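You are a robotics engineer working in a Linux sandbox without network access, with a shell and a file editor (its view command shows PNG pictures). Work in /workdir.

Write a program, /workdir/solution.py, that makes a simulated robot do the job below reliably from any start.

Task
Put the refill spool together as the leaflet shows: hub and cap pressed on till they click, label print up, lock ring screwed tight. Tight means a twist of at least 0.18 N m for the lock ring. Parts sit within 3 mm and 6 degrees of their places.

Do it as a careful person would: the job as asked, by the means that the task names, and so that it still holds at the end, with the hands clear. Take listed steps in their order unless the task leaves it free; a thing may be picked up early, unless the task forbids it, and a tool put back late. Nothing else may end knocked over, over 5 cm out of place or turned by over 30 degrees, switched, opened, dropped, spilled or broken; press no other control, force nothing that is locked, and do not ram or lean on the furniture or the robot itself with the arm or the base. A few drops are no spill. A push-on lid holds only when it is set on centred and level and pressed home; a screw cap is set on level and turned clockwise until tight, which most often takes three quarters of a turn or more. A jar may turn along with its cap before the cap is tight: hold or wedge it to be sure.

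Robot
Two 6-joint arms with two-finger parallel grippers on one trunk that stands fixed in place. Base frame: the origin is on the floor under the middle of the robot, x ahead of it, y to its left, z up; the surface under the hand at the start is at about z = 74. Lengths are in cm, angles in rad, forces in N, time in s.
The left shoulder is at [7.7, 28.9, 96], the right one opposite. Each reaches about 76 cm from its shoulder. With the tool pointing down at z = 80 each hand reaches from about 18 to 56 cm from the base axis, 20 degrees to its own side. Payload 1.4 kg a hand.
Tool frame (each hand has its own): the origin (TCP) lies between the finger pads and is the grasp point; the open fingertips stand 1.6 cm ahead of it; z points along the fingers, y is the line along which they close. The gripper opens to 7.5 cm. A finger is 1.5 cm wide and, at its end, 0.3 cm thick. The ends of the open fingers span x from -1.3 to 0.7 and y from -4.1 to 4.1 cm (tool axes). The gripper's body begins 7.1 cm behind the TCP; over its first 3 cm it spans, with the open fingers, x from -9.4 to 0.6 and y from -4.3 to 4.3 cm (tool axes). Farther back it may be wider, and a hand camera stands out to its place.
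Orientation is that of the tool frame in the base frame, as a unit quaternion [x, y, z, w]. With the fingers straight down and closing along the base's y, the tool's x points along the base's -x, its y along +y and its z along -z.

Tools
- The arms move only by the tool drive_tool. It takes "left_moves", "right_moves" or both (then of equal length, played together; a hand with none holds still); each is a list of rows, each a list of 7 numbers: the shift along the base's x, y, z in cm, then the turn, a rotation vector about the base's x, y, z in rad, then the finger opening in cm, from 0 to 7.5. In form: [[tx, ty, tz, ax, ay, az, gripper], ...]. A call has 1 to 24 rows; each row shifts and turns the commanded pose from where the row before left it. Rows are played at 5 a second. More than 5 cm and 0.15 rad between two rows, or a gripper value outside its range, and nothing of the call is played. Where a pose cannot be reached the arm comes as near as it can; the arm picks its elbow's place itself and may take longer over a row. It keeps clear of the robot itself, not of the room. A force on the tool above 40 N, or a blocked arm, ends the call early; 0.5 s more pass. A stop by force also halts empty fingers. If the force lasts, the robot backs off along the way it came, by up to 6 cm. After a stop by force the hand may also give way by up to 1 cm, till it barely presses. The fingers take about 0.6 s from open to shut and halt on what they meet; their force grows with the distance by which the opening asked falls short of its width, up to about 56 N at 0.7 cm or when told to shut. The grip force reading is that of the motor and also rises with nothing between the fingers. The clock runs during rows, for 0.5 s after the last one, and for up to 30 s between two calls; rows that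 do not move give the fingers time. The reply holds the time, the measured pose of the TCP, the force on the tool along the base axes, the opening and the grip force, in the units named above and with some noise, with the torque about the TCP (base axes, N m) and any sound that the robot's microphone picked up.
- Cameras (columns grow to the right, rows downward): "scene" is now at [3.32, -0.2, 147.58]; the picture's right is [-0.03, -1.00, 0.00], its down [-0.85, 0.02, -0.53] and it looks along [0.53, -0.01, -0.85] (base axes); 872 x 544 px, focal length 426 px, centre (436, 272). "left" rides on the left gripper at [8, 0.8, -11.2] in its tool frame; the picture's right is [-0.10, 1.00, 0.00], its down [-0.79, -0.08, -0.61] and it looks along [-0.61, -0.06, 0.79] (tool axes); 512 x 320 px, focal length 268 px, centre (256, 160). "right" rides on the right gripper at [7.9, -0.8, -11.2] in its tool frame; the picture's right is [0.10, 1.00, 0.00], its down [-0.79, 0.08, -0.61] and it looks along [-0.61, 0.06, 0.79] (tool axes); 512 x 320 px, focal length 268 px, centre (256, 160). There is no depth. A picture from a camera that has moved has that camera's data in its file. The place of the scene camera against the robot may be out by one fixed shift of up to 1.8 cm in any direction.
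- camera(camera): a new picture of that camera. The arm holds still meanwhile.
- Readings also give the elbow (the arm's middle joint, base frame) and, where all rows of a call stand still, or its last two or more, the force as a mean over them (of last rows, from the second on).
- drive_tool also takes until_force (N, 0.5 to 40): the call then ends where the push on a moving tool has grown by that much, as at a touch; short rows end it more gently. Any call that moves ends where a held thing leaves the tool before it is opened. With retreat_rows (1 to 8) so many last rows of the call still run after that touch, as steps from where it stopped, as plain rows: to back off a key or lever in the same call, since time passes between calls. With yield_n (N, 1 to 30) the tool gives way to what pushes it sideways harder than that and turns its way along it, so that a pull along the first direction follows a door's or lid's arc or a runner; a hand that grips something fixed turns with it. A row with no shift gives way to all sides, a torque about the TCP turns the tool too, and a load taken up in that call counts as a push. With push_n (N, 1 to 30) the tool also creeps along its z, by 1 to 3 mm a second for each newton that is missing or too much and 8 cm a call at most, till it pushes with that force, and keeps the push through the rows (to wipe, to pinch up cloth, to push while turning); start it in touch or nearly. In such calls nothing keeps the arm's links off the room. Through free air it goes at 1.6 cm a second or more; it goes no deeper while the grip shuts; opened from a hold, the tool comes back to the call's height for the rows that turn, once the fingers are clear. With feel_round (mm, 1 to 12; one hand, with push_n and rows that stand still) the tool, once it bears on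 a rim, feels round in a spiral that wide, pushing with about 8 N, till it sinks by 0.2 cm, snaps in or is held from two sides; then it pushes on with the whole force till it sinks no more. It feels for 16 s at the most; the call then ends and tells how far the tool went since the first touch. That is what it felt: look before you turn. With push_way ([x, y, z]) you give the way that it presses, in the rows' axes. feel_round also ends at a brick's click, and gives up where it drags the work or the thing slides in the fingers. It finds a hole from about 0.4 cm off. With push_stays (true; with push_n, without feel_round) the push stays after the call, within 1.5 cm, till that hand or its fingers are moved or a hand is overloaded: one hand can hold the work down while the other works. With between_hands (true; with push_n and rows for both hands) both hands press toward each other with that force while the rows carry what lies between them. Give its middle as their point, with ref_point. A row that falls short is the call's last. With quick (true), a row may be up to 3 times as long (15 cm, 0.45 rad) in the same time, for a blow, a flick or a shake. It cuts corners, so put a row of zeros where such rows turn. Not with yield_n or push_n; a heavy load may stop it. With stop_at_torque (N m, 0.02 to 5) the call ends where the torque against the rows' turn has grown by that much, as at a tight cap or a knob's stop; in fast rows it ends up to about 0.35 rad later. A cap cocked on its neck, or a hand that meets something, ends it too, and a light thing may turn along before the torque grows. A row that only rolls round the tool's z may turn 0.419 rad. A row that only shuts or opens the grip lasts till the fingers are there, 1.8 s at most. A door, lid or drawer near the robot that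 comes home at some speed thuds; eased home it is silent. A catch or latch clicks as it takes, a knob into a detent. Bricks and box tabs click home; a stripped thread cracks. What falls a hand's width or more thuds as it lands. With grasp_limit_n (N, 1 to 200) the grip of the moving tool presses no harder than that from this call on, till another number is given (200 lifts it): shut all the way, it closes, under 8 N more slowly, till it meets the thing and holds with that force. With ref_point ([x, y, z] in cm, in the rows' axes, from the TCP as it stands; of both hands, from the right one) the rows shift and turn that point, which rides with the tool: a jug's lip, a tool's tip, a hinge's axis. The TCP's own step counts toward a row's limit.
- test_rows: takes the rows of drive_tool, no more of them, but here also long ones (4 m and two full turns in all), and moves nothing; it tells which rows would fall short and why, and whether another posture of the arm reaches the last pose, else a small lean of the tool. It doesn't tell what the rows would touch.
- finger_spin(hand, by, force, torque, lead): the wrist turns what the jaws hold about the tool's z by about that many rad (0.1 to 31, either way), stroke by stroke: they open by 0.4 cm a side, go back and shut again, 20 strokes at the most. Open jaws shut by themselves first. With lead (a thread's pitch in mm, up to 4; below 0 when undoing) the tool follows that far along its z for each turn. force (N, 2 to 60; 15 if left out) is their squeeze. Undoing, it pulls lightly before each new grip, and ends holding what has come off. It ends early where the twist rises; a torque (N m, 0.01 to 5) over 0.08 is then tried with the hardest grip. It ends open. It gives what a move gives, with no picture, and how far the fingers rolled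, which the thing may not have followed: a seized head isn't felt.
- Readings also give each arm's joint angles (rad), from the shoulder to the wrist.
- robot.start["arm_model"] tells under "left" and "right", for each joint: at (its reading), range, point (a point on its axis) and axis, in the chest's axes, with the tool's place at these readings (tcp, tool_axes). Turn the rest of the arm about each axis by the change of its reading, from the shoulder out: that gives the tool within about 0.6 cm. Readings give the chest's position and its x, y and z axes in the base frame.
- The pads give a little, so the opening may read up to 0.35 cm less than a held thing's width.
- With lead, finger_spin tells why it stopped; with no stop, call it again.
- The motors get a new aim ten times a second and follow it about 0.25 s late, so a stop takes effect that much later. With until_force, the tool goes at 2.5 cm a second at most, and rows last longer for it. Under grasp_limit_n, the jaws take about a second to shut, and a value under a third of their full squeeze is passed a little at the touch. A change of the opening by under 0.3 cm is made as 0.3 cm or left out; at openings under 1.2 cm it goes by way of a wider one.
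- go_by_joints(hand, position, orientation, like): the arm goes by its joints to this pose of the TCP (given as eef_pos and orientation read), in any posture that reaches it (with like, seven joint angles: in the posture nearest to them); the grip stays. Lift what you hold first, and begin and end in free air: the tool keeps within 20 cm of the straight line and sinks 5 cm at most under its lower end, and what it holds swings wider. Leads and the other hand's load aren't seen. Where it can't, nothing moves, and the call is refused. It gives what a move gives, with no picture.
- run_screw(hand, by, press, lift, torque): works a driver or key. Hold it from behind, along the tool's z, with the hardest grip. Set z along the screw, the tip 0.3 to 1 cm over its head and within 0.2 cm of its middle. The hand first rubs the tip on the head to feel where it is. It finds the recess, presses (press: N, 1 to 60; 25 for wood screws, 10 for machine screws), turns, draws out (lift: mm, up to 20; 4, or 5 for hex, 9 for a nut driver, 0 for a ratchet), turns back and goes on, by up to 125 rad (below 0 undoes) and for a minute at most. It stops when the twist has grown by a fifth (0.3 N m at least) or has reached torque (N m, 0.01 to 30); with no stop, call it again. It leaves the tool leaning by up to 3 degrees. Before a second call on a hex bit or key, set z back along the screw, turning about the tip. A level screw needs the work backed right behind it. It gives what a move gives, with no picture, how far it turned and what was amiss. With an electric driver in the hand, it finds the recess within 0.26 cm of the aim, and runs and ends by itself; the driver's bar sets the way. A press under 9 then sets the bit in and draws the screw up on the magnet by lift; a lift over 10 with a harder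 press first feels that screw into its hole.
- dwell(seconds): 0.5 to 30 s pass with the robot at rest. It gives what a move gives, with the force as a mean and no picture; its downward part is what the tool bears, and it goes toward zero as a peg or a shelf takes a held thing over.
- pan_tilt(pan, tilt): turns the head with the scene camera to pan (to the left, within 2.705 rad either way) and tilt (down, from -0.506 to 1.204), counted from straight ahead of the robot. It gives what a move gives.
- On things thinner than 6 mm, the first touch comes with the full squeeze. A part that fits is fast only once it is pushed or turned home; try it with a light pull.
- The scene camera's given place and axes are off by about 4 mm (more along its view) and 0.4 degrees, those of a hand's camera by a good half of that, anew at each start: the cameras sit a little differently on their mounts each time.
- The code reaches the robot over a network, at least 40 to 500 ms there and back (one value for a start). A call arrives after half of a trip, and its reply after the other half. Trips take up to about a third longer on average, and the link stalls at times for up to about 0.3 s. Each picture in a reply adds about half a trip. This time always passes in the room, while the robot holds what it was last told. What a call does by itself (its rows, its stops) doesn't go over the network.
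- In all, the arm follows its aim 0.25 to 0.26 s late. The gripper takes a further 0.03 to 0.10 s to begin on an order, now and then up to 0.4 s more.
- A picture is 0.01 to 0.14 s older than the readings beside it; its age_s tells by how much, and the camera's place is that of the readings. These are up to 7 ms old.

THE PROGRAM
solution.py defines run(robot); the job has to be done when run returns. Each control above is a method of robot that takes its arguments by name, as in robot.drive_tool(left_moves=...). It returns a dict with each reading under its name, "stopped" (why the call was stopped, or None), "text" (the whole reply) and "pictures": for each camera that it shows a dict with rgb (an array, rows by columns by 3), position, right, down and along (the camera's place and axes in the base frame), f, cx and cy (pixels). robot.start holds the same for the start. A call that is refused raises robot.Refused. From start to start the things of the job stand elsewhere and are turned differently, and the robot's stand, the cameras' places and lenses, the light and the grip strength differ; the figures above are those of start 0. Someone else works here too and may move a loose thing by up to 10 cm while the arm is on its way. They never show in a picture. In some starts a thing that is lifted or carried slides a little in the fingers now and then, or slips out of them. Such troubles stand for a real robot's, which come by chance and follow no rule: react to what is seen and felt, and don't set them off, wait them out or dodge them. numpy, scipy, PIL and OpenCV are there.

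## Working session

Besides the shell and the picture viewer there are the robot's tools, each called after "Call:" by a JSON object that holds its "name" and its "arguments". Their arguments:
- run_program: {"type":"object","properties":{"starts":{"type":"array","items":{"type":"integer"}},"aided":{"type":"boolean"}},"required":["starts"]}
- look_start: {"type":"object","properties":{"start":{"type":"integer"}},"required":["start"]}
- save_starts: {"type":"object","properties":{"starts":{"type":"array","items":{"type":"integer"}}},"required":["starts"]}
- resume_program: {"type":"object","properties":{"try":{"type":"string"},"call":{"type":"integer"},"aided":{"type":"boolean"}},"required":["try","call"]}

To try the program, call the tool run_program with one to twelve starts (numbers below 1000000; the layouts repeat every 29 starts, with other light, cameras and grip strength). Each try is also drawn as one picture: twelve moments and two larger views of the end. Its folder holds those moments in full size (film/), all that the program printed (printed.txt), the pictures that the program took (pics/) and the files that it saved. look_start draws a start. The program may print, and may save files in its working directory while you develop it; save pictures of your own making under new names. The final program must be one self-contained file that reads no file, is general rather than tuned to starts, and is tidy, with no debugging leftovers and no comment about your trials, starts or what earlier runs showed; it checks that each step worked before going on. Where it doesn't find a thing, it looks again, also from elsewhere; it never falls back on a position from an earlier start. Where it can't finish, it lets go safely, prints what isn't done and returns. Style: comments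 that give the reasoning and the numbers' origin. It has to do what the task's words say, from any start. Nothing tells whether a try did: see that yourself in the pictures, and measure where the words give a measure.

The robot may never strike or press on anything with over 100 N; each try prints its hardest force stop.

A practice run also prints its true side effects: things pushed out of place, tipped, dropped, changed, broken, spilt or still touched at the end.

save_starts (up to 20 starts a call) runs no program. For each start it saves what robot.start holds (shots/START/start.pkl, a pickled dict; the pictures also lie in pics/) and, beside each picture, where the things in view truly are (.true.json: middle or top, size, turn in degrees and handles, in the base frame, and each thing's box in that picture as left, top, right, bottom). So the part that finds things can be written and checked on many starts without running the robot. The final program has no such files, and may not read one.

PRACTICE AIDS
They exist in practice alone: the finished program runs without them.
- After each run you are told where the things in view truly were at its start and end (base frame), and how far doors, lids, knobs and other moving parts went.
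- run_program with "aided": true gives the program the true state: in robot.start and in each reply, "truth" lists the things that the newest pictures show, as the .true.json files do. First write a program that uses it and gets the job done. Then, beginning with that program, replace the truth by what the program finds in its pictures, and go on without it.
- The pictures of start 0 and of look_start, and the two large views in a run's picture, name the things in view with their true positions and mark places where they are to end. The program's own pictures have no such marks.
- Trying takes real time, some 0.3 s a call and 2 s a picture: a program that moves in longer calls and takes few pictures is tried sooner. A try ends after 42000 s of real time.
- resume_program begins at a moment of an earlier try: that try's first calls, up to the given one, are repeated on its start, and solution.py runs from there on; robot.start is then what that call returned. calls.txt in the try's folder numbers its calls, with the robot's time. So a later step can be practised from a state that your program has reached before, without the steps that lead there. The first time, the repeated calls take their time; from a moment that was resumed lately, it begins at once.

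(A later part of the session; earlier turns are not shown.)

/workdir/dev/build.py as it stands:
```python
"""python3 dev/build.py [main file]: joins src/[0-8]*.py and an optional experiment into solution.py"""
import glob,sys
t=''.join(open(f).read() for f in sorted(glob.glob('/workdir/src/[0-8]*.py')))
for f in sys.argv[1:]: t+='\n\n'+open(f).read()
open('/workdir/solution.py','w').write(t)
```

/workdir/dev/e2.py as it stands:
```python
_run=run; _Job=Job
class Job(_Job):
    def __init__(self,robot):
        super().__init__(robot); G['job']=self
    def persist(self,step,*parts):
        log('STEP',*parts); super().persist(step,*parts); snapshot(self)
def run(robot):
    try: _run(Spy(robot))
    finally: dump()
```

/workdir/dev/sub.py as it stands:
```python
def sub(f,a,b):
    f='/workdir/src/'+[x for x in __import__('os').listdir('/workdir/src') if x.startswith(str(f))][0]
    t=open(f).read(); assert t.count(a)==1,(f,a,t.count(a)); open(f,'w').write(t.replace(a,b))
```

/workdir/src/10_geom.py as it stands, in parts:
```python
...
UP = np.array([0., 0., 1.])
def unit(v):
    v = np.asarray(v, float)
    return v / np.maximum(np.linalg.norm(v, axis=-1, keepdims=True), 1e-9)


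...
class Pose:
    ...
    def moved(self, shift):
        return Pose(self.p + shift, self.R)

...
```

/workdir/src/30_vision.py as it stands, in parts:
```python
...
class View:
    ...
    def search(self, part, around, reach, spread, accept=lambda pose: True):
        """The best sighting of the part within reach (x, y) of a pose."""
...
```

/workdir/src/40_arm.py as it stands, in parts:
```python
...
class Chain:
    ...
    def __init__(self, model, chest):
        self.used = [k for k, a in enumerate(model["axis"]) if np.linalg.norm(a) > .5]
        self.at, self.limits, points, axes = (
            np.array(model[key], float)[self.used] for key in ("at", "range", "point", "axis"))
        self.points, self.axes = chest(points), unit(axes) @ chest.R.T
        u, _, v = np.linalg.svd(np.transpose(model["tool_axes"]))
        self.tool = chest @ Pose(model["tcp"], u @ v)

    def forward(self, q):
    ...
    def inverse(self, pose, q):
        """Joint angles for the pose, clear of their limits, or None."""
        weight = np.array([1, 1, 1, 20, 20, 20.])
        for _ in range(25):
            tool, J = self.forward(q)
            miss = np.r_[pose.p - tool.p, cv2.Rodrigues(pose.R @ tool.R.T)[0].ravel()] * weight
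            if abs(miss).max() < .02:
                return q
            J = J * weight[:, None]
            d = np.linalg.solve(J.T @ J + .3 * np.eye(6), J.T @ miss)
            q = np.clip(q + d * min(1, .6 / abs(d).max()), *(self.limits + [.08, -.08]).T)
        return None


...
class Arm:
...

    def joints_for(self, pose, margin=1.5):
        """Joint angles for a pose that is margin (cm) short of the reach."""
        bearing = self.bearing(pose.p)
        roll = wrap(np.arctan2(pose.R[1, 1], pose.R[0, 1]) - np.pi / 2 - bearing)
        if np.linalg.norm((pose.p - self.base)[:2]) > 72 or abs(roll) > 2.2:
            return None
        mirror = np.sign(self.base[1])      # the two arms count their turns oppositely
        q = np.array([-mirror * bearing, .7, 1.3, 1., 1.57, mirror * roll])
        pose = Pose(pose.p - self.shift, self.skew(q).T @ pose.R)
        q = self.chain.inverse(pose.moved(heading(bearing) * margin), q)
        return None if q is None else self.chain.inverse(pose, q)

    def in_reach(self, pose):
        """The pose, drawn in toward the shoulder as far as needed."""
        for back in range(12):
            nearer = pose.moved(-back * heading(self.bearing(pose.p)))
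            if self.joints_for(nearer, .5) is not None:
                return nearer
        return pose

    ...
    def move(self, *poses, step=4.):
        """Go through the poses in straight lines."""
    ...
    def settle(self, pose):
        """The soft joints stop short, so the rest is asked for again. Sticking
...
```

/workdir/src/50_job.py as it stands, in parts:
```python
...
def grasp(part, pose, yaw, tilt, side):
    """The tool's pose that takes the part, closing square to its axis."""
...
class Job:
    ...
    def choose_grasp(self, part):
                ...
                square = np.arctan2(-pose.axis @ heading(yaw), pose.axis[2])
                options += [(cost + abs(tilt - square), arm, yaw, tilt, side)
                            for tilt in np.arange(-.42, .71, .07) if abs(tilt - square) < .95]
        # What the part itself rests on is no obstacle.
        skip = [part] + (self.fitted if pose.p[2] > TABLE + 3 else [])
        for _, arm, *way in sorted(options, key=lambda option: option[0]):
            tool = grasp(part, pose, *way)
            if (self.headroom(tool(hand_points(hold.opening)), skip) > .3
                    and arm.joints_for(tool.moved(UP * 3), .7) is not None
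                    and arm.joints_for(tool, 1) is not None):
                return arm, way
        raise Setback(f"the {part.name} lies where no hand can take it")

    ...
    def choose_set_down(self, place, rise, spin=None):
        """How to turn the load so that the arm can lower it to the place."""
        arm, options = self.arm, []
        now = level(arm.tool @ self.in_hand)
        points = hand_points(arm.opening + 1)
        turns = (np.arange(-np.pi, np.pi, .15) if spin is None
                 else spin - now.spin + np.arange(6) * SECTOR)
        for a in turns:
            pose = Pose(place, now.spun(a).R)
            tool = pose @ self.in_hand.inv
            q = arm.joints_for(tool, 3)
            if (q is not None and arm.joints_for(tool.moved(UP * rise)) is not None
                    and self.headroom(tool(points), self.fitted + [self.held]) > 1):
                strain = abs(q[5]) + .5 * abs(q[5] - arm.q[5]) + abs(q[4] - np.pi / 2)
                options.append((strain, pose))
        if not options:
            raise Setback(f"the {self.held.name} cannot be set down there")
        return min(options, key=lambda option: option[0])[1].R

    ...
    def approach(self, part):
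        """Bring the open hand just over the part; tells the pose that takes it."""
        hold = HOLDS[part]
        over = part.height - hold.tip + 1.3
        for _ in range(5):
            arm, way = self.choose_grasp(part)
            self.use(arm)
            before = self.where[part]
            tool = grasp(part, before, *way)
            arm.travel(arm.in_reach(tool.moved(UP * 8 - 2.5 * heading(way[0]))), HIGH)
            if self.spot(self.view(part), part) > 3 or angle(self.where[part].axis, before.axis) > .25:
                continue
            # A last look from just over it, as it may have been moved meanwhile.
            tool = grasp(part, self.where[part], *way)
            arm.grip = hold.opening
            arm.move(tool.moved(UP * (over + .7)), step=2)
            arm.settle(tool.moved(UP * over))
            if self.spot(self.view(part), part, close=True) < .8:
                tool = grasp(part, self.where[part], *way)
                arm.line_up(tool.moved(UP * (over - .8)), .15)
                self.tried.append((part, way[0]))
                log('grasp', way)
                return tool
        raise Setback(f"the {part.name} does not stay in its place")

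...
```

```bash
cd /workdir; cat dev/sub.py; python3 - <<'E'
import pickle,numpy as np
s=pickle.load(open('shots/0/start.pkl','rb'))
for k,v in s['arm_model']['left'].items(): print(k,np.round(v,2).tolist())
E
cat dev/lib.py; cat dev/elbow.py; grep -E "STEP|aim|through|inspect|ring lock|SETB|HEARD|grasp" runs/026_start1/debug.txt
```

```text
def sub(f,a,b):
    f='/workdir/src/'+[x for x in __import__('os').listdir('/workdir/src') if x.startswith(str(f))][0]
    t=open(f).read(); assert t.count(a)==1,(f,a,t.count(a)); open(f,'w').write(t.replace(a,b))
at [0.57, 0.32, 0.0, 1.55, 1.26, 1.56, 0.57]
range [[-2.58, 3.02], [-1.54, 2.06], [0.0, 0.0], [0.03, 3.05], [-1.54, 1.54], [0.03, 3.11], [-2.06, 2.06]]
point [[6.0, 30.0, -4.09], [7.68, 28.92, 0.0], [7.68, 28.92, 0.0], [14.67, 24.44, 25.06], [35.86, 10.85, 23.58], [39.28, 8.66, 16.24], [35.98, 10.74, 12.65]]
axis [[0.0, 0.0, -1.0], [0.54, 0.84, 0.0], [0.0, 0.0, 0.0], [0.54, 0.84, 0.0], [0.54, 0.84, 0.0], [0.84, -0.54, 0.01], [-0.01, 0.02, 1.0]]
import glob,pickle,json,sys,time,os
exec(compile(''.join(open(_f).read() for _f in sorted(glob.glob('/workdir/src/[0-8]*.py'))),'src','exec'))
from PIL import Image
np.set_printoptions(suppress=True,linewidth=160)
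TN={'lower flange':LOWER,'refill hub':HUB,'filament refill':REFILL,'upper flange':UPPER,'label ring':LABEL,'lock ring':RING,'desiccant cartridge':CARTRIDGE,'hub cap':CAP}
def tpose(t): return Pose([*t['centre'][:2],t['foot_top_z'][0]],turn(UP*np.radians(t['yaw']+30)))
def hand_view(st,pic,c,mount=None):
    tool=Pose(st[c+'_eef_pos'],Rotation.from_quat(st[c+'_orientation']).as_matrix())
    v=View(pic,camera_pose(pic))
    if mount is None:
        p,_=v.fit(lambda p:finger_outline(v,p,st[c+'_opening']),tool,[.25]*3+[.004]*3,(12,8,5,3,2,2))
        mount=tool.inv(p.p)
    v.pose=v.pose.moved(-tool.R@mount)
    mask_gripper(v,tool,st[c+'_opening'])
    return v,tool,mount
def draw(view,part,pose,size=320,pad=12,text=''):
    X,_=view.outline(part,pose); uv=view.project(X if len(X) else pose.p[None])
    c=(uv.min(0)+uv.max(0))/2; r=(uv.max(0)-uv.min(0)).max()/2+pad; k=size/(2*r)
    M=np.array([[k,0,size/2-k*c[0]],[0,k,size/2-k*c[1]]])
    im=cv2.warpAffine((255*(view.rgb/255)**.8*(.75+.25*view.free[...,None])).astype(np.uint8),M,(size,size),flags=cv2.INTER_CUBIC)
    for q in uv: cv2.circle(im,tuple(np.round((M@[*q,1])*4).astype(int)),3,(0,255,0),-1,cv2.LINE_AA,2)
    cv2.putText(im,text,(2,12),0,.45,(255,0,255))
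    return im
def tile(ims,cols,out='/tmp/z.png'):
    ims=list(ims); ims+=[ims[0]*0]*(-len(ims)%cols)
    Image.fromarray(np.vstack([np.hstack(ims[i:i+cols]) for i in range(0,len(ims),cols)])).save(out)
def load_pic(run,n,cam=None):
    f=glob.glob(f'/workdir/runs/{run}*/pics/{n:03d}_{cam or "*"}.png')[0]; j=json.load(open(f[:-4]+'.json'))
    return f,j
BYNAME={p.name:p for p in PARTS}
def load_fits(run):
    out=[]
    for d in sorted(glob.glob(f'/workdir/runs/{run}*')):
        if not os.path.exists(d+'/fits.pkl'): continue
        pics=[f for f in sorted(glob.glob(d+'/pics/*.png')) if not os.path.basename(f).startswith('000')]
        for f in pickle.load(open(d+'/fits.pkl','rb')): f['file']=pics[f['pic']-1]; f['run']=os.path.basename(d); out.append(f)
    return out
def fit_view(f):
    v=View(dict(rgb=np.array(Image.open(f['file']).convert('RGB')),f=f['f'],cx=256,cy=160),Pose(*f['cam']))
    mask_gripper(v,Pose(*f['tool']),f['opening']); v.solids=[(BYNAME[n],Pose(p,R)) for n,p,R in f['solids']]
    return v,BYNAME[f['part']],Pose(*f['pose'])
def whole(fs,scale=1):
    v=fit_view(fs[0])[0]; im=cv2.resize((255*(v.rgb/255)**.8).astype(np.uint8),None,fx=scale,fy=scale,interpolation=cv2.INTER_CUBIC); txt=str(fs[0]['n'])
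    for f,c in zip(fs,[(0,255,0),(255,0,255),(0,255,255),(255,255,0)]*3):
        v,part,pose=fit_view(f); txt+=f" {f['tag']}:{part.name[:3]} {f['score']:.2f}"
        for q in v.project(v.outline(part,pose)[0]): cv2.circle(im,tuple(np.round(((q+.5)*scale-.5)*4).astype(int)),3,c,-1,cv2.LINE_AA,2)
    cv2.putText(im,txt,(2,12),0,.45,(255,0,0)); return im
exec(open('/workdir/dev/lib.py').read())
np.set_printoptions(precision=2)
rows=[]
for run in sys.argv[1:]:
  for d in sorted(glob.glob(f'runs/{run}*')):
    L=pickle.load(open(d+'/log.pkl','rb')); per={}
    for f in load_fits(os.path.basename(d)+'' ):
        if f['run']!=os.path.basename(d) or f['tag'] not in('spot','load') or f['score']<.7 or f['part'] not in f['truth'] or 'scene' in f['file']: continue
        side='left' if 'left' in f['file'] else 'right'
        r=[r for n,k,r in L[:f['n']] if n=='drive_tool'][-1]
        per.setdefault(side,[]).append((f['n'],f['part'][:4],np.array(r[side+'_joint angles']),f['pose'][0]-tpose(f['truth'][f['part']]).p))
    for side,x in per.items():
        m=np.median([e for *_,e in x],0)
        rows+=[(q[3],d[5:],side[0],n,p,q,e-m) for n,p,q,e in x]
rows.sort(key=lambda r:r[0])
for r in rows[:22]: print(*r[1:])
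for a,b in((.5,.7),(.7,1),(1,1.4),(1.4,3)):
    E=np.array([r[-1] for r in rows if a<=r[0]<b]); print(a,b,len(E),E.mean(0),E.std(0))
  0 l STEP
 21 l STEP lower  true [51.5 14.3 74. ] t0
 30 l grasp [-1.32  0.   -1.  ]
 55 l STEP hub true [48.2 38.2 74.4] t0
 67 l grasp [ 0.2  0.  -1. ]
 87 l aim hub believed [-0.02 -0.    1.27] true [0.  0.  1.3] err 0.02 lean [ 0.13 -0.44] t1
93 HEARD snap
101 l inspect hub true [29.7  4.1 74.4] t0 s0.85 [30.93  4.62 74.93] lean[-0.25  0.5 ] [ 0.02 -0.01  0.01]
101 l STEP refill true [61.9 42.9 74.4] t0
109 l grasp [-0.02  0.42 -1.  ]
129 l through hub true [29.7  4.1 74.4] t0 s0.00 [30.89  4.38 74.49] lean[ 0. -0.] [0. 0. 0.]
137 l through hub true [29.7  4.1 74.4] t0 s0.52 [30.84  4.4  74.48] lean[0. 0.] [-0.05  0.02 -0.01]
140 l aim refill believed [ 0.05 -0.05  4.25] true [-0.1 -0.4  3.9] err 0.38 lean [ 1.24 -1.38] t2
147 l through hub true [29.7  4.1 74.4] t0 s0.42 [30.73  4.23 74.48] lean[-0. -0.] [-0.16 -0.15 -0.01]
150 l aim refill believed [ 0.03 -0.07  4.37] true [-0.1 -0.5  3.8] err 0.45 lean [ 2.15 -2.54] t4
159 l inspect refill true [30.1  4.  74.4] t0 s0.80 [31.7   4.23 74.42] lean[-0.37 -1.81] [ 0.03 -0.01  0.15]
159 l STEP upper  true [ 61.5 -18.7  76.2] t0
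172 r grasp [1.72 0.   1.  ]
190 r through hub true [30.1  3.9 74.4] t0 s0.64 [31.23  4.59 74.26] lean[-0.  0.] [-0.1   0.16 -0.03]
193 r through hub true [30.1  3.9 74.4] t0 s0.57 [31.13  4.43 74.29] lean[0.   0.01] [-0.09 -0.16  0.02]
198 r aim upper  believed [ 0.24 -0.04  1.99] true [0.6 0.1 1.4] err 0.39 lean [ 9.27 -0.5 ] t9
207 r inspect upper  true [30.1  3.9 78.2] t0 s0.91 [31.04  4.13 77.5 ] lean[ 0.3  -0.32] [-0.09  0.   -0.  ]
207 r STEP label  true [ 51.5 -30.9  76.2] t0
223 r grasp [ 0.01  0.   -1.  ]
240 r through hub true [30.1  3.9 74.4] t0 s0.83 [31.06  4.16 73.65] lean[ 0. -0.] [ 0.09 -0.17 -0.08]
243 r through hub true [30.1  3.9 74.4] t0 s0.84 [30.92  4.33 73.71] lean[-0.02 -0.03] [-0.14  0.17  0.05]
253 r aim label  believed [-0.2  -0.    1.58] true [-0.2  0.1  0.7] err 0.10 lean [-7.02  5.95] t10
263 r inspect label  true [30.1  3.8 78.6] t0 s0.98 [30.8   4.27 77.98] lean[ 0.93 -0.22] [-0.05 -0.09  0.04]
263 r STEP lock r true [43.3 -3.  74. ] t0
276 r grasp [ 0.65  0.   -1.  ]
299 r aim lock r believed [-0.01  0.02  1.56] true [0.1 0.1 1.4] err 0.14 lean [0.87 1.28] t1
310 r inspect lock r true [30.1  3.9 79.7] t0 s0.96 [31.01  4.26 79.03] lean[ 2.06 -0.36] [-0.03  0.07 -0.03]
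315 r ring lock r true [30.1  3.9 79.7] t0 s0.93 [30.83  4.99 79.47] lean[-0.74 -0.8 ] [-0.01  0.02  0.92]
333 r ring lock r true [30.2  4.2 79.5] t0 s0.93 [30.62  5.37 79.19] lean[ 0.59 -0.53] [-0.05 -0.01  0.68]
351 r ring lock r true [30.2  4.5 79.3] t0 s0.93 [30.8   5.51 78.97] lean[ 0.57 -0.43] [-0.04 -0.    0.48]
371 r ring lock r true [30.3  4.7 79.1] t0 s0.95 [30.7   5.84 78.82] lean[ 0.09 -0.37] [-0.04 -0.    0.3 ]
390 r ring lock r true [30.3  4.9 79. ] t0 s0.94 [30.82  5.96 78.59] lean[ 0.97 -0.58] [-0.06  0.    0.08]
428 r ring lock r true [30.5  3.1 78.9] t0 s0.96 [31.32  3.24 78.21] lean[ 2.53 -0.1 ] [-0.01  0.01  0.05]
447 r ring lock r true [30.5  3.  78.9] t0 s0.95 [31.07  3.22 78.13] lean[2.38 0.3 ] [-0.01  0.01  0.03]
464 r ring lock r true [30.6  2.9 78.8] t0 s0.95 [31.23  3.08 78.08] lean[2.05 0.08] [-0.01  0.02 -0.  ]
482 r STEP desicc true [54.9 31.1 74.4] t0
496 l grasp [-1.47  0.   -1.  ]
517 l aim desicc believed [ 0.06 -0.02  6.18] true [0.2 0.  6. ] err 0.14 lean [ 0.37 -0.55] t1
530 l inspect desicc true [31.2  3.6 74.4] t0 s0.93 [32.35  4.09 74.89] lean[ 1.43 -0.11] [ 0.06  0.04 -0.07]
530 l STEP cap true [ 61.1 -34.6  74.4] t0
540 r SETBACK the cap is not in sight
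568 r grasp [-0.09  0.35 -1.  ]
586 r aim cap believed [-0.02 -0.03  1.35] true [-0.2 -0.2  1.5] err 0.25 lean [0.51 0.09] t2
594 r inspect cap true [31.1  3.4 79.2] t14 s0.95 [31.74  3.7  79.12] lean[-5.23 -5.65] [-0.07 -0.17  0.41]
594 r SETBACK the cap has not come to sit on its place
605 r inspect cap true [31.1  3.4 79.2] t14 s0.95 [32.09  3.68 78.98] lean[-8.93 -8.67] [ 0.06 -0.04  0.24]
614 r grasp [ 0.68  0.14 -1.  ]
640 r aim cap believed [-0.04 -0.04  0.99] true [-0.2 -0.2  1.1] err 0.22 lean [0.46 0.83] t2
647 r inspect cap true [31.2  3.5 79.5] t0 s0.92 [32.05  3.68 79.14] lean[ 0.14 -3.24] [0.05 0.03 0.46]
662 HEARD snapTraceback (most recent call last):
  File "<stdin>", line 3, in <module>
    return _wrapfunc(a, 'round', decimals=decimals, out=out)
    return _wrapit(obj, method, *args, **kwds)
    result = getattr(arr, method)(*args, **kwds)
numpy._core._exceptions._UFuncOutputCastingError: Cannot cast ufunc 'multiply' output from dtype('float64') to dtype('bool') with casting rule 'same_kind'
```

```bash
cd /workdir; python3 - <<'E'
exec(open('dev/sub.py').read())
sub(40,"""        self.points, self.axes = chest(points), unit(axes) @ chest.R.T
""","""        self.points, self.axes = chest(points), unit(axes) @ chest.R.T
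        self.limits += [.08, -.08]
        self.limits[2, 0] = .5      # with a straighter elbow the readings are centimetres off
""")
sub(40,"*(self.limits + [.08, -.08]).T)","*self.limits.T)")
sub(40,"def joints_for(self, pose, margin=1.5):","def joints_for(self, pose, margin=.5):")
sub(40,"if self.joints_for(nearer, .5) is not None:","if self.joints_for(nearer, .1) is not None:")
sub(50,"""                    and arm.joints_for(tool.moved(UP * 3), .7) is not None
                    and arm.joints_for(tool, 1) is not None):""","""                    and arm.joints_for(tool.moved(UP * 3)) is not None
                    and arm.joints_for(tool) is not None):""")
sub(50,"q = arm.joints_for(tool, 3)","q = arm.joints_for(tool, 1.5)")
sub(50,"""            # A last look from just over it, as it may have been moved meanwhile.
            tool = grasp(part, self.where[part], *way)
            arm.grip = hold.opening
            arm.move(tool.moved(UP * (over + .7)), step=2)
            arm.settle(tool.moved(UP * over))
""","""            tool = grasp(part, self.where[part], *way)
            if arm.joints_for(tool, 0) is None:
                continue
            # A last look from just over it, as it may have been moved meanwhile.
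            arm.grip = hold.opening
            arm.move(arm.in_reach(tool.moved(UP * (over + .7))), step=2)
            arm.settle(arm.in_reach(tool.moved(UP * over)))
""")
E
python3 dev/build.py dev/dbg.py dev/e2.py
cat > dev/sum.py <<'E'
import sys,glob,re
for run in sys.argv[1:]:
  for d in sorted(glob.glob(f'/workdir/runs/{run}*'),key=lambda s:int(s.split('start')[1])):
    try: L=open(d+'/debug.txt').read().split('\n')
    except: print(d,'no debug'); continue
    o=[]
    for l in L:
        w=l.split()
        if len(w)<3: continue
        if w[2]=='grasp':
            t=abs(float(l.split('[')[1].split()[1])); o.append(f'g{t:.2f}'.replace('0.','.') if t>.01 else 'g')
        elif w[2]=='STEP' and len(w)>3: o.append('|'+w[3][:3].upper())
        elif w[2]=='aim': o.append('a'+re.search(r'err (\S+)',l).group(1).replace('0.','.'))
        elif w[2]=='SETBACK': o.append(f'<<{w[0]} '+' '.join(w[3:])[:70]+'>>')
        elif w[1]=='HEARD': o.append('*'+' '.join(w[2:])+f'@{w[0]}')
    print(d.split('/')[-1],' '.join(o),'n',[l.split()[0] for l in L if l[:3].strip().isdigit()][-1])
E
python3 dev/sum.py 026
```

```text
026_start1 |LOW g |HUB g a.02 *snap@93 |REF g.42 a.38 a.45 |UPP g a.39 |LAB g a.10 |LOC g a.14 |DES g a.14 |CAP <<540 the cap is not in sight>> g.35 a.25 <<594 the cap has not come to sit on its place>> g.14 a.22 *snap@662 n 662
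```

Call:
{"name": "run_program", "arguments": {"starts": [0,2,3,4,5,6], "aided": true}}

```text
start 0: the program ran to its end; ended at 987 s after 751 calls; force stops 0; side effects: none; picture: runs/027_start0/film.png
truly, at the start (base frame, cm): lower flange middle [49.5, 4.4, 74.6], turned -85.0 degrees; filament refill middle [55.0, 38.2, 76.2], turned -91.0 degrees; upper flange middle [56.2, -20.4, 76.4], turned -94.0 degrees; label ring middle [45.3, -31.7, 76.3], turned -94.0 degrees; desiccant cartridge middle [54.4, 22.0, 76.8], turned 5.0 degrees; refill hub middle [44.0, 32.1, 77.2], turned 135.0 degrees; lock ring middle [43.4, -22.7, 75.1], turned 89.0 degrees; hub cap middle [53.2, -30.6, 75.3], turned 91.0 degrees; flange tray middle [51.9, -25.0, 75.1], turned -94.0 degrees; refill tray middle [51.9, 33.7, 74.6], turned -91.0 degrees
truly, at the end (base frame, cm): lower flange middle [33.9, -3.8, 74.6], turned -87.0 degrees; filament refill middle [33.9, -3.9, 76.2], turned 161.0 degrees; upper flange middle [33.9, -3.8, 78.4], turned -150.0 degrees; label ring middle [33.9, -3.8, 78.7], turned 8.0 degrees; desiccant cartridge middle [33.9, -3.8, 76.8], turned -87.0 degrees; refill hub middle [33.9, -3.8, 77.2], turned 37.0 degrees; lock ring middle [33.9, -3.8, 79.5], turned 68.0 degrees; hub cap middle [33.9, -3.8, 80.3], turned -164.0 degrees; refill tray middle [51.9, 33.7, 74.6], turned -91.0 degrees; near end flap middle [40.0, 78.5, 74.1], turned to 150.0 degrees (shut 0.0, open 170.0); flange tray middle [51.9, -25.0, 75.1], turned -94.0 degrees
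truly, parts that move: near end flap turns from 0 (shut) to 170 (open) degrees: 150 at the start, 150 to 150 on the way, 150 at the end
Trying again: the fingers missed the label ring.
Trying again: the right arm was stopped: stopped in row 1 (right hand): the held thing left the tool; the commanded pose is now the measured one.
Trying again: the fingers missed the label ring.
Trying again: the right arm was stopped: stopped in row 1 (right hand): the held thing left the tool; the commanded pose is now the measured one.
The spool is put together.

start 2: the program ran to its end; ended at 768 s after 593 calls; force stops 0; side effects: none; picture: runs/027_start2/film.png
truly, at the start (base frame, cm): lower flange middle [52.4, 10.8, 74.6], turned -161.0 degrees; filament refill middle [58.6, 48.3, 76.2], turned -88.0 degrees; upper flange middle [61.8, -14.7, 76.4], turned -91.0 degrees; label ring middle [51.4, -26.4, 76.3], turned -91.0 degrees; desiccant cartridge middle [55.4, 37.1, 76.8], turned 105.0 degrees; refill hub middle [45.9, 42.0, 77.2], turned 150.0 degrees; lock ring middle [34.3, -14.8, 74.7], turned -55.0 degrees; hub cap middle [59.9, -30.3, 75.3], turned -148.0 degrees; flange tray middle [57.7, -19.4, 75.1], turned -91.0 degrees; refill tray middle [55.7, 43.7, 74.6], turned -88.0 degrees
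truly, at the end (base frame, cm): lower flange middle [32.8, -0.9, 74.6], turned -132.0 degrees; filament refill middle [32.7, -0.9, 76.2], turned 125.0 degrees; upper flange middle [32.8, -1.0, 78.4], turned -82.0 degrees; label ring middle [32.7, -0.9, 78.7], turned -73.0 degrees; desiccant cartridge middle [32.8, -1.0, 76.8], turned -16.0 degrees; refill hub middle [32.8, -0.9, 77.2], turned 70.0 degrees; lock ring middle [32.8, -0.9, 79.5], turned -50.0 degrees; hub cap middle [32.8, -0.9, 80.3], turned -156.0 degrees; refill tray middle [55.7, 43.7, 74.6], turned -88.0 degrees
truly, parts that move: near end flap turns from 0 (shut) to 170 (open) degrees: 150 at the start, 150 to 150 on the way, 150 at the end
The spool is put together.

start 3: the program ran to its end; ended at 830 s after 604 calls; force stops 0; side effects: none; picture: runs/027_start3/film.png
truly, at the start (base frame, cm): lower flange middle [50.5, 5.2, 74.6], turned 67.0 degrees; filament refill middle [52.6, 47.9, 76.2], turned -86.0 degrees; upper flange middle [53.9, -15.5, 76.4], turned -87.0 degrees; label ring middle [44.3, -28.0, 76.3], turned -87.0 degrees; desiccant cartridge middle [50.8, 36.0, 76.8], turned -102.0 degrees; refill hub middle [41.4, 40.3, 77.2], turned 79.0 degrees; lock ring middle [40.2, -10.9, 75.1], turned 152.0 degrees; hub cap middle [65.0, -31.5, 75.2], turned -103.0 degrees; flange tray middle [50.1, -20.5, 75.1], turned -87.0 degrees; refill tray middle [49.9, 43.2, 74.6], turned -86.0 degrees
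truly, at the end (base frame, cm): lower flange middle [32.4, 3.5, 74.6], turned 132.0 degrees; filament refill middle [32.4, 3.4, 76.2], turned -131.0 degrees; upper flange middle [32.3, 3.6, 78.4], turned -51.0 degrees; label ring middle [32.3, 3.5, 78.7], turned -1.0 degrees; desiccant cartridge middle [32.4, 3.5, 76.8], turned -147.0 degrees; refill hub middle [32.4, 3.5, 77.2], turned 8.0 degrees; lock ring middle [32.4, 3.5, 79.5], turned 138.0 degrees; hub cap middle [32.4, 3.5, 80.3], turned -55.0 degrees; refill tray middle [49.9, 43.2, 74.6], turned -86.0 degrees; near end flap middle [40.0, 83.5, 74.1], turned to 150.0 degrees (shut 0.0, open 170.0)
truly, parts that move: near end flap turns from 0 (shut) to 170 (open) degrees: 150 at the start, 150 to 150 on the way, 150 at the end
Trying again: the fingers missed the label ring.
Trying again: the desiccant cartridge has not come to sit on its place.
The spool is put together.

start 4: the program ran to its end; ended at 995 s after 637 calls; force stops 0; side effects: none; picture: runs/027_start4/film.png
truly, at the start (base frame, cm): lower flange middle [50.5, 4.2, 74.6], turned -170.0 degrees; filament refill middle [55.9, 36.7, 76.2], turned -93.0 degrees; upper flange middle [56.7, -29.4, 76.4], turned -97.0 degrees; label ring middle [45.0, -40.0, 76.3], turned -97.0 degrees; desiccant cartridge middle [53.0, 27.1, 76.8], turned 39.0 degrees; refill hub middle [43.3, 30.9, 77.2], turned 178.0 degrees; lock ring middle [40.2, -10.5, 74.7], turned 23.0 degrees; hub cap middle [63.3, -11.7, 74.9], turned 162.0 degrees; refill tray middle [52.7, 32.4, 74.6], turned -93.0 degrees; flange tray middle [52.1, -33.6, 75.1], turned -97.0 degrees
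truly, at the end (base frame, cm): lower flange middle [32.6, 3.9, 74.6], turned -122.0 degrees; filament refill middle [32.6, 3.8, 76.2], turned -134.0 degrees; upper flange middle [32.6, 3.8, 78.4], turned -11.0 degrees; label ring middle [32.6, 3.8, 78.7], turned -58.0 degrees; desiccant cartridge middle [54.6, 30.7, 75.9], turned 162.0 degrees; refill hub middle [32.6, 3.9, 77.2], turned 105.0 degrees; lock ring middle [32.6, 3.9, 79.5], turned 23.0 degrees; hub cap middle [63.3, -11.7, 74.9], turned 162.0 degrees; near end flap middle [40.0, 73.5, 74.1], turned to 150.0 degrees (shut 0.0, open 170.0); flange tray middle [52.1, -33.6, 75.1], turned -97.0 degrees; refill tray middle [52.7, 32.4, 74.6], turned -93.0 degrees
truly, parts that move: near end flap turns from 0 (shut) to 170 (open) degrees: 150 at the start, 150 to 150 on the way, 150 at the end
Trying again: the left arm was stopped: stopped in row 4 (left hand): the held thing left the tool; the commanded pose is now the measured one.
Trying again: the desiccant cartridge does not stay in its place.
Trying again: the desiccant cartridge does not stay in its place.
Trying again: the fingers missed the desiccant cartridge.
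Trying again: the desiccant cartridge does not stay in its place.
Not done: desiccant cartridge, cap; the fingers missed the desiccant cartridge.

start 5: the program ran to its end; ended at 822 s after 650 calls; force stops 0; side effects: none; picture: runs/027_start5/film.png
truly, at the start (base frame, cm): lower flange middle [49.8, 6.9, 74.6], turned 0.0 degrees; filament refill middle [56.4, 42.7, 76.2], turned 73.0 degrees; upper flange middle [55.0, -25.4, 76.4], turned -92.0 degrees; label ring middle [44.5, -37.1, 76.3], turned -92.0 degrees; desiccant cartridge middle [52.9, 26.9, 76.8], turned -145.0 degrees; refill hub middle [44.3, 27.6, 77.2], turned -86.0 degrees; lock ring middle [37.1, -8.8, 74.7], turned 178.0 degrees; hub cap middle [60.4, -40.1, 75.3], turned -77.0 degrees; flange tray middle [50.9, -30.1, 75.1], turned -92.0 degrees; refill tray middle [50.8, 35.5, 74.6], turned -86.0 degrees
truly, at the end (base frame, cm): lower flange middle [30.8, 3.4, 74.6], turned -29.0 degrees; filament refill middle [30.9, 3.3, 76.2], turned -34.0 degrees; upper flange middle [30.8, 3.3, 78.4], turned -33.0 degrees; label ring middle [30.8, 3.3, 78.7], turned -35.0 degrees; desiccant cartridge middle [30.9, 3.3, 76.8], turned 169.0 degrees; refill hub middle [30.8, 3.4, 77.2], turned -136.0 degrees; lock ring middle [30.8, 3.4, 79.5], turned -176.0 degrees; hub cap middle [30.8, 3.4, 80.3], turned -1.0 degrees; refill tray middle [50.9, 35.6, 74.6], turned -86.0 degrees; near end flap middle [40.0, 78.5, 74.1], turned to 150.0 degrees (shut 0.0, open 170.0); flange tray middle [50.9, -30.1, 75.1], turned -92.0 degrees
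truly, parts that move: near end flap turns from 0 (shut) to 170 (open) degrees: 150 at the start, 150 to 150 on the way, 150 at the end
Trying again: the cap lies where no hand can take it.
The spool is put together.

start 6: the program ran to its end; ended at 686 s after 557 calls; force stops 0; side effects: none; picture: runs/027_start6/film.png
truly, at the start (base frame, cm): lower flange middle [49.7, -2.2, 74.6], turned -93.0 degrees; filament refill middle [57.3, 35.2, 76.2], turned 16.0 degrees; upper flange middle [56.0, -25.7, 76.4], turned -90.0 degrees; label ring middle [45.8, -37.7, 76.3], turned -90.0 degrees; desiccant cartridge middle [51.6, 18.0, 76.8], turned 6.0 degrees; refill hub middle [43.6, 35.0, 77.2], turned 56.0 degrees; lock ring middle [30.5, -21.7, 74.7], turned -41.0 degrees; hub cap middle [56.1, -36.5, 75.3], turned 2.0 degrees; refill tray middle [51.4, 28.0, 74.6], turned -88.0 degrees; near end flap middle [40.0, 73.5, 74.1], turned to 150.0 degrees (shut 0.0, open 170.0); flange tray middle [52.0, -30.5, 75.1], turned -90.0 degrees
truly, at the end (base frame, cm): lower flange middle [31.9, -5.3, 74.6], turned -85.0 degrees; filament refill middle [31.8, -5.4, 76.2], turned -9.0 degrees; upper flange middle [31.8, -5.3, 78.4], turned -91.0 degrees; label ring middle [31.8, -5.3, 78.7], turned -39.0 degrees; desiccant cartridge middle [31.8, -5.3, 76.8], turned -9.0 degrees; refill hub middle [31.9, -5.3, 77.2], turned -7.0 degrees; lock ring middle [31.9, -5.3, 79.5], turned -33.0 degrees; hub cap middle [31.9, -5.3, 80.3], turned 62.0 degrees; near end flap middle [40.0, 73.5, 74.1], turned to 150.0 degrees (shut 0.0, open 170.0); flange tray middle [52.0, -30.5, 75.1], turned -90.0 degrees; refill tray middle [51.5,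 27.9, 74.6], turned -88.0 degrees
truly, parts that move: near end flap turns from 0 (shut) to 170 (open) degrees: 150 at the start, 150 to 150 on the way, 150 at the end
The spool is put together.
```

```bash
cd /workdir
python3 dev/sum.py 027; grep -n -A28 "STEP label" runs/027_start0/debug.txt | cut -c1-230; cat dev/calls.py
```

```text
027_start0 |LOW g |HUB g a.04 *snap@108 |REF g a.12 |UPP g a.02 |LAB g <<247 the fingers missed the label ring>> g <<272 the right arm was stopped: stopped in row 1 (right hand): the held thi>> g.35 <<295 the fingers missed the label ring>> g.35 a.15 <<333 the right arm was stopped: stopped in row 1 (right hand): the held thi>> |LOC g a.14 *pop@565 *snap@582 |DES g a.08 a.13 |CAP g.14 a.23 *snap@741 n 741
027_start2 |LOW g |HUB g a.09 *snap@109 |REF g a.18 |UPP g.42 a.17 |LAB g a.09 |LOC g a.15 |DES g a.05 |CAP g.42 a.25 *snap@582 n 582
027_start3 |LOW g |HUB g a.08 *snap@98 |REF g a.15 |UPP g a.15 |LAB g <<218 the fingers missed the label ring>> g a.14 |LOC g a.13 |DES g a.06 <<520 the desiccant cartridge has not come to sit on its place>> |CAP g.49 a.43 *snap@594 n 594
027_start4 |LOW g |HUB g a.19 a.20 *snap@124 |REF g a.13 |UPP g a.16 |LAB g a.08 |LOC g a.03 |DES g <<499 the left arm was stopped: stopped in row 4 (left hand): the held thing>> <<524 the desiccant cartridge does not stay in its place>> <<550 the desiccant cartridge does not stay in its place>> g.49 <<575 the fingers missed the desiccant cartridge>> <<602 the desiccant cartridge does not stay in its place>> g.49 <<631 the fingers missed the desiccant cartridge>> n 631
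027_start5 |LOW g |HUB g a.05 *snap@129 |REF g a.46 a.24 |UPP g a.33 |LAB g a.06 |LOC g a.16 |DES g a.11 |CAP <<574 the cap lies where no hand can take it>> g.28 a.23 *snap@639 n 639
027_start6 |LOW g.21 |HUB g a.02 *snap@100 |REF g a.15 |UPP g a.04 |LAB g a.02 |LOC g a.17 |DES g a.17 |CAP g.21 a.14 *snap@547 n 547
87:229 r STEP label  true [ 45.3 -31.7  76.2] t0
88-233 r spot label  true [ 45.3 -31.7  76.2] t0 s0.98 [ 44.9  -34.55  76.28] lean[0.39 0.37]
89-238 r spot label  true [ 45.3 -31.7  76.2] t0 s0.69 [ 44.94 -34.69  76.19] lean[-0.19 -0.23]
90-243 r grasp [-0.03  0.   -1.  ]
91-245 r state [-0.19  0.05 -0.46] p[ 44.66 -37.78  77.34] F[-2.3  0.6 -0.6] Tz 0.05 op 3.34 gf 0.0 
92-247 r shut p[ 44.84 -37.82  77.31] F[-0.2 -0.9 -0.1] Tz -0.01 op 0.0 gf 4.5 
93-247 r SETBACK the fingers missed the label ring
94-254 r spot upper  true [33.1  0.1 78.2] t0 s0.92 [32.66 -1.61 78.15] lean[0.01 0.03]
95-254 r survey label  true [ 45.1 -33.1  76.2] t0 s0.99 [ 44.91 -34.95  76.2 ] lean[-0.    0.15]
96-257 r spot label  true [ 45.1 -33.1  76.2] t0 s0.99 [ 44.76 -36.19  76.19] lean[0.58 1.12]
97-260 r spot label  true [ 45.1 -33.1  76.2] t0 s0.90 [ 44.87 -35.97  76.08] lean[1.8  0.83]
98-264 r grasp [ 0.69  0.   -1.  ]
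99-267 r state [-0.01 -0.02 -0.55] p[ 46.86 -38.42  77.14] F[-0.6 -0.1  1.7] Tz -0.03 op 3.31 gf 0.1 
100-269 r shut p[ 46.85 -38.42  77.13] F[-0.9  0.   1.2] Tz 0.0 op 2.05 gf 20.2 
101-271 r load label  true [ 44.8 -33.3  73.7] t30 s0.97 [ 44.71 -36.17  76.58] lean[-13.6  -25.35] [0.42 0.15 1.66]
102-272 r SETBACK the right arm was stopped: stopped in row 1 (right hand): the held thing left the tool; the commanded pose is now the measured one
103-280 r spot upper  true [33.1  0.1 78.2] t0 s0.92 [32.65 -1.61 78.18] lean[0.06 0.05]
104-280 r survey label  true [ 44.4 -33.8  73.8] t22 s0.99 [ 44.04 -35.5   76.19] lean[ -8.56 -19.02]
105-283 r spot label  true [ 44.4 -33.8  73.8] t22 s0.98 [ 44.22 -37.1   76.11] lean[ -9.28 -18.26]
106-287 r spot label  true [ 44.4 -33.8  73.8] t22 s0.91 [ 44.23 -36.76  75.91] lean[ -9.58 -17.42]
107-289 r grasp [ 1.42  0.35 -1.  ]
108-293 r state [-0.07  0.   -0.19] p[ 46.97 -37.85  77.58] F[-2.3 -0.4  3.7] Tz 0.03 op 3.27 gf 0.6 
109-295 r shut p[ 47.35 -37.92  77.39] F[ 0.3 -0.7  1.4] Tz -0.03 op 0.0 gf 14.4 
110-295 r SETBACK the fingers missed the label ring
111-302 r spot upper  true [33.1  0.1 78.2] t0 s0.91 [32.65 -1.61 78.18] lean[0.08 0.05]
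112-302 r survey label  true [ 44.3 -33.7  73.8] t22 s0.99 [ 43.98 -35.5   76.19] lean[ -9.33 -18.75]
113-305 r spot label  true [ 44.3 -33.7  73.8] t22 s0.99 [ 44.32 -36.69  76.1 ] lean[ -9.3  -19.21]
114-308 r spot label  true [ 44.3 -33.7  73.8] t22 s0.99 [ 44.21 -37.03  76.03] lean[ -9.05 -19.2 ]
115-311 r grasp [-1.58 -0.35 -1.  ]
"""python3 dev/calls.py RUN a b : calls a..b of a run"""
import pickle,numpy as np,sys,glob
np.set_printoptions(suppress=True,linewidth=200,precision=2)
L=pickle.load(open(glob.glob(f'/workdir/runs/{sys.argv[1]}*/log.pkl')[0],'rb'))
for i in range(int(sys.argv[2]),min(int(sys.argv[3]),len(L))+1):
    n,k,r=L[i-1]
    if n!='drive_tool': print(i,n); continue
    s='left' if 'left_moves' in k else 'right'; m=np.array(k[s+'_moves']); t=m[:,:6].sum(0)
    print(i,s[0],len(m),t[:3],np.degrees(t[3:]).round(1),m[-1,6],*[f'{a}={b}' for a,b in k.items() if 'moves' not in a and a!='push_way'],'->',r[s+'_eef_pos'],r[s+'_wrist_force'],r[s+'_opening'],(r['stopped'] or '')[:60],r.get('heard') or '')
```

```bash
cd /workdir; cat dev/show.py; python3 dev/show.py 027_start0 2 1.5 233 238 260 271; python3 dev/calls.py 027_start0 234 272
```

```text
"""python3 dev/show.py RUN cols scale n1 n2 ... : the pictures at these call numbers with their fits -> /tmp/z.png"""
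exec(open('/workdir/dev/lib.py').read())
F=load_fits(sys.argv[1]); tile([whole([f for f in F if f['n']==int(n)],float(sys.argv[3])) for n in sys.argv[4:]],int(sys.argv[2]))
234 r 5 [ 1.95 -1.06 -6.16] [-0.  -0.   0.2] 3.3 -> [44.31, -35.0, 80.27] [-2.1, 0.4, 1.8] 3.34  
235 r 2 [ 1.08 -0.25 -0.1 ] [-0.1 -1.5  0.2] 3.3 -> [45.49, -35.39, 80.18] [-3.2, 1.0, 0.3] 3.34  
236 r 2 [-0.53  0.16 -0.27] [ 0.1  0.9 -0.2] 3.3 -> [45.53, -35.37, 80.14] [0.6, 0.3, 0.8] 3.34  
237 r 1 [-0.37  0.12 -0.13] [ 0.3  0.6 -0.1] 3.3 -> [45.21, -35.32, 79.94] [-0.8, 0.8, -0.3] 3.34  
238 camera
239 r 2 [-0.17 -0.02 -0.48] [ 0.1  0.6 -0.1] 3.3 -> [44.98, -35.29, 79.53] [-0.7, -0.1, 0.8] 3.34  
240 r 2 [ 0.07 -0.04 -0.42] [ 0.1 -0.  -0. ] 3.3 -> [44.83, -35.25, 79.05] [-1.5, 0.1, -0.2] 3.34  
241 r 1 [ 0.15 -0.07  0.  ] [-0.1 -0.4 -0.1] 3.3 -> [44.89, -35.34, 78.97] [-2.7, 0.7, 0.5] 3.34  
242 r 1 [ 0.11 -0.    0.  ] [-0.  -0.3 -0. ] 3.3 -> [45.22, -35.35, 78.95] [1.5, 0.2, 0.9] 3.34  
243 r 1 [-0.12  0.01  0.  ] [0.1 0.3 0. ] 3.3 -> [44.93, -35.37, 78.95] [-2.1, 0.0, 1.0] 3.34  
244 r 2 [ 0.06  0.02 -0.78] [-0.   0.2  0. ] 3.3 -> [44.93, -35.33, 78.29] [-0.5, 1.0, 1.5] 3.34  
245 r 1 [ 0.09 -0.01 -0.26] [-0.  -0.1 -0. ] 3.3 -> [44.84, -35.29, 77.91] [-2.3, 0.6, -0.6] 3.34  
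246 r 2 [0. 0. 0.] [0. 0. 0.] 0.0 grasp_limit_n=7 -> [45.02, -35.33, 77.89] [-2.0, 0.7, 0.6] 0.0  
247 r 2 [0. 0. 0.] [0. 0. 0.] 0.0 grasp_limit_n=20 -> [45.02, -35.33, 77.88] [-0.2, -0.9, -0.1] 0.0  
248 r 3 [0. 0. 0.] [0. 0. 0.] 0.0 -> [45.02, -35.33, 77.88] [0.0, -0.1, -0.2] 0.0  
249 r 2 [0. 0. 0.] [0. 0. 0.] 1.0 -> [45.02, -35.36, 77.88] [-0.9, 1.1, 0.7] 0.99  
250 r 7 [ 0.37 -0.05 11.58] [-0.1 -1.  -0. ] 1.0 -> [45.15, -35.4, 88.21] [-1.4, 0.2, -2.4] 0.99  
251 r 3 [0.   0.   5.36] [0. 0. 0.] 7.5 -> [45.39, -35.4, 93.79] [-1.1, 0.1, -0.6] 7.49  
252 r 9 [-20.24 -12.13   4.51] [  1.9   0.1 -44.3] 7.5 -> [25.47, -47.84, 98.91] [2.0, -0.6, 0.5] 7.49  
253 r 2 [-0.32  0.3  -0.34] [-0.8  0.5  0. ] 7.5 -> [24.98, -47.36, 98.62] [0.7, -1.0, 1.5] 7.49  
254 camera
255 r 13 [ 20.2   10.82 -10.65] [-4.2 -0.1 85.5] 7.5 -> [44.79, -36.45, 88.23] [-0.7, -0.8, -0.8] 7.49  
256 r 2 [ 0.01 -0.07 -2.12] [2.9 0.4 0.7] 7.5 -> [45.15, -36.43, 86.5] [-0.1, -0.1, 2.0] 7.49  
257 camera
258 r 5 [ 1.83  0.39 -5.95] [ 0.4 -0.  -0.8] 3.3 -> [46.71, -36.27, 80.36] [-1.7, -0.2, 0.5] 5.4  
259 r 1 [ 0.16  0.1  -0.35] [-0.1 -0.3  0.1] 3.3 -> [46.84, -36.19, 80.05] [-0.5, 0.1, -0.9] 3.91  
260 camera
261 r 1 [ 0.1   0.21 -0.4 ] [-0.1  0.  -0. ] 3.3 -> [47.2, -35.99, 79.79] [-0.9, 0.8, 0.1] 3.31  
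262 r 1 [-0.1   0.05 -0.4 ] [-0.   0.4 -0.1] 3.3 -> [47.04, -35.96, 79.28] [-0.3, 0.0, -0.6] 3.31  
263 r 1 [ 0.01  0.03 -0.32] [-0.1  0.1  0.1] 3.3 -> [47.04, -35.75, 78.91] [-0.4, 0.3, -0.1] 3.31  
264 r 1 [ 0.01 -0.12  0.  ] [-0.  -0.1 -0.1] 3.3 -> [47.03, -35.8, 78.92] [-0.9, -0.7, 0.1] 3.31  
265 r 2 [ 0.09 -0.09 -0.75] [ 0.   0.1 -0. ] 3.3 -> [47.16, -35.89, 78.19] [-0.1, 0.4, 0.5] 3.31  
266 r 1 [-0.06 -0.02 -0.26] [0.  0.2 0. ] 3.3 -> [47.12, -35.86, 77.94] [-1.7, 0.1, 0.5] 3.31  
267 r 1 [-0.03 -0.04 -0.28] [-0.   0.2 -0. ] 3.3 -> [47.04, -35.93, 77.71] [-0.6, -0.1, 1.7] 3.31  
268 r 2 [0. 0. 0.] [0. 0. 0.] 0.0 grasp_limit_n=7 -> [47.03, -35.91, 77.7] [-0.8, -0.1, 1.3] 2.13  
269 r 2 [0. 0. 0.] [0. 0. 0.] 0.0 grasp_limit_n=20 -> [47.03, -35.93, 77.7] [-0.9, 0.0, 1.2] 2.05  
270 r 4 [ 0.7  -0.06  3.68] [-0.1 -1.7  0. ] 0.0 -> [47.32, -35.95, 79.86] [1.2, 0.0, -1.1] 2.17  
271 camera
272 r 3 [0.   0.   5.52] [0. 0. 0.] 0.0 -> [47.24, -35.97, 80.35] [-0.1, -0.2, -1.4] 0.0 stopped in row 1 (right hand): the held thing left the tool; 
```

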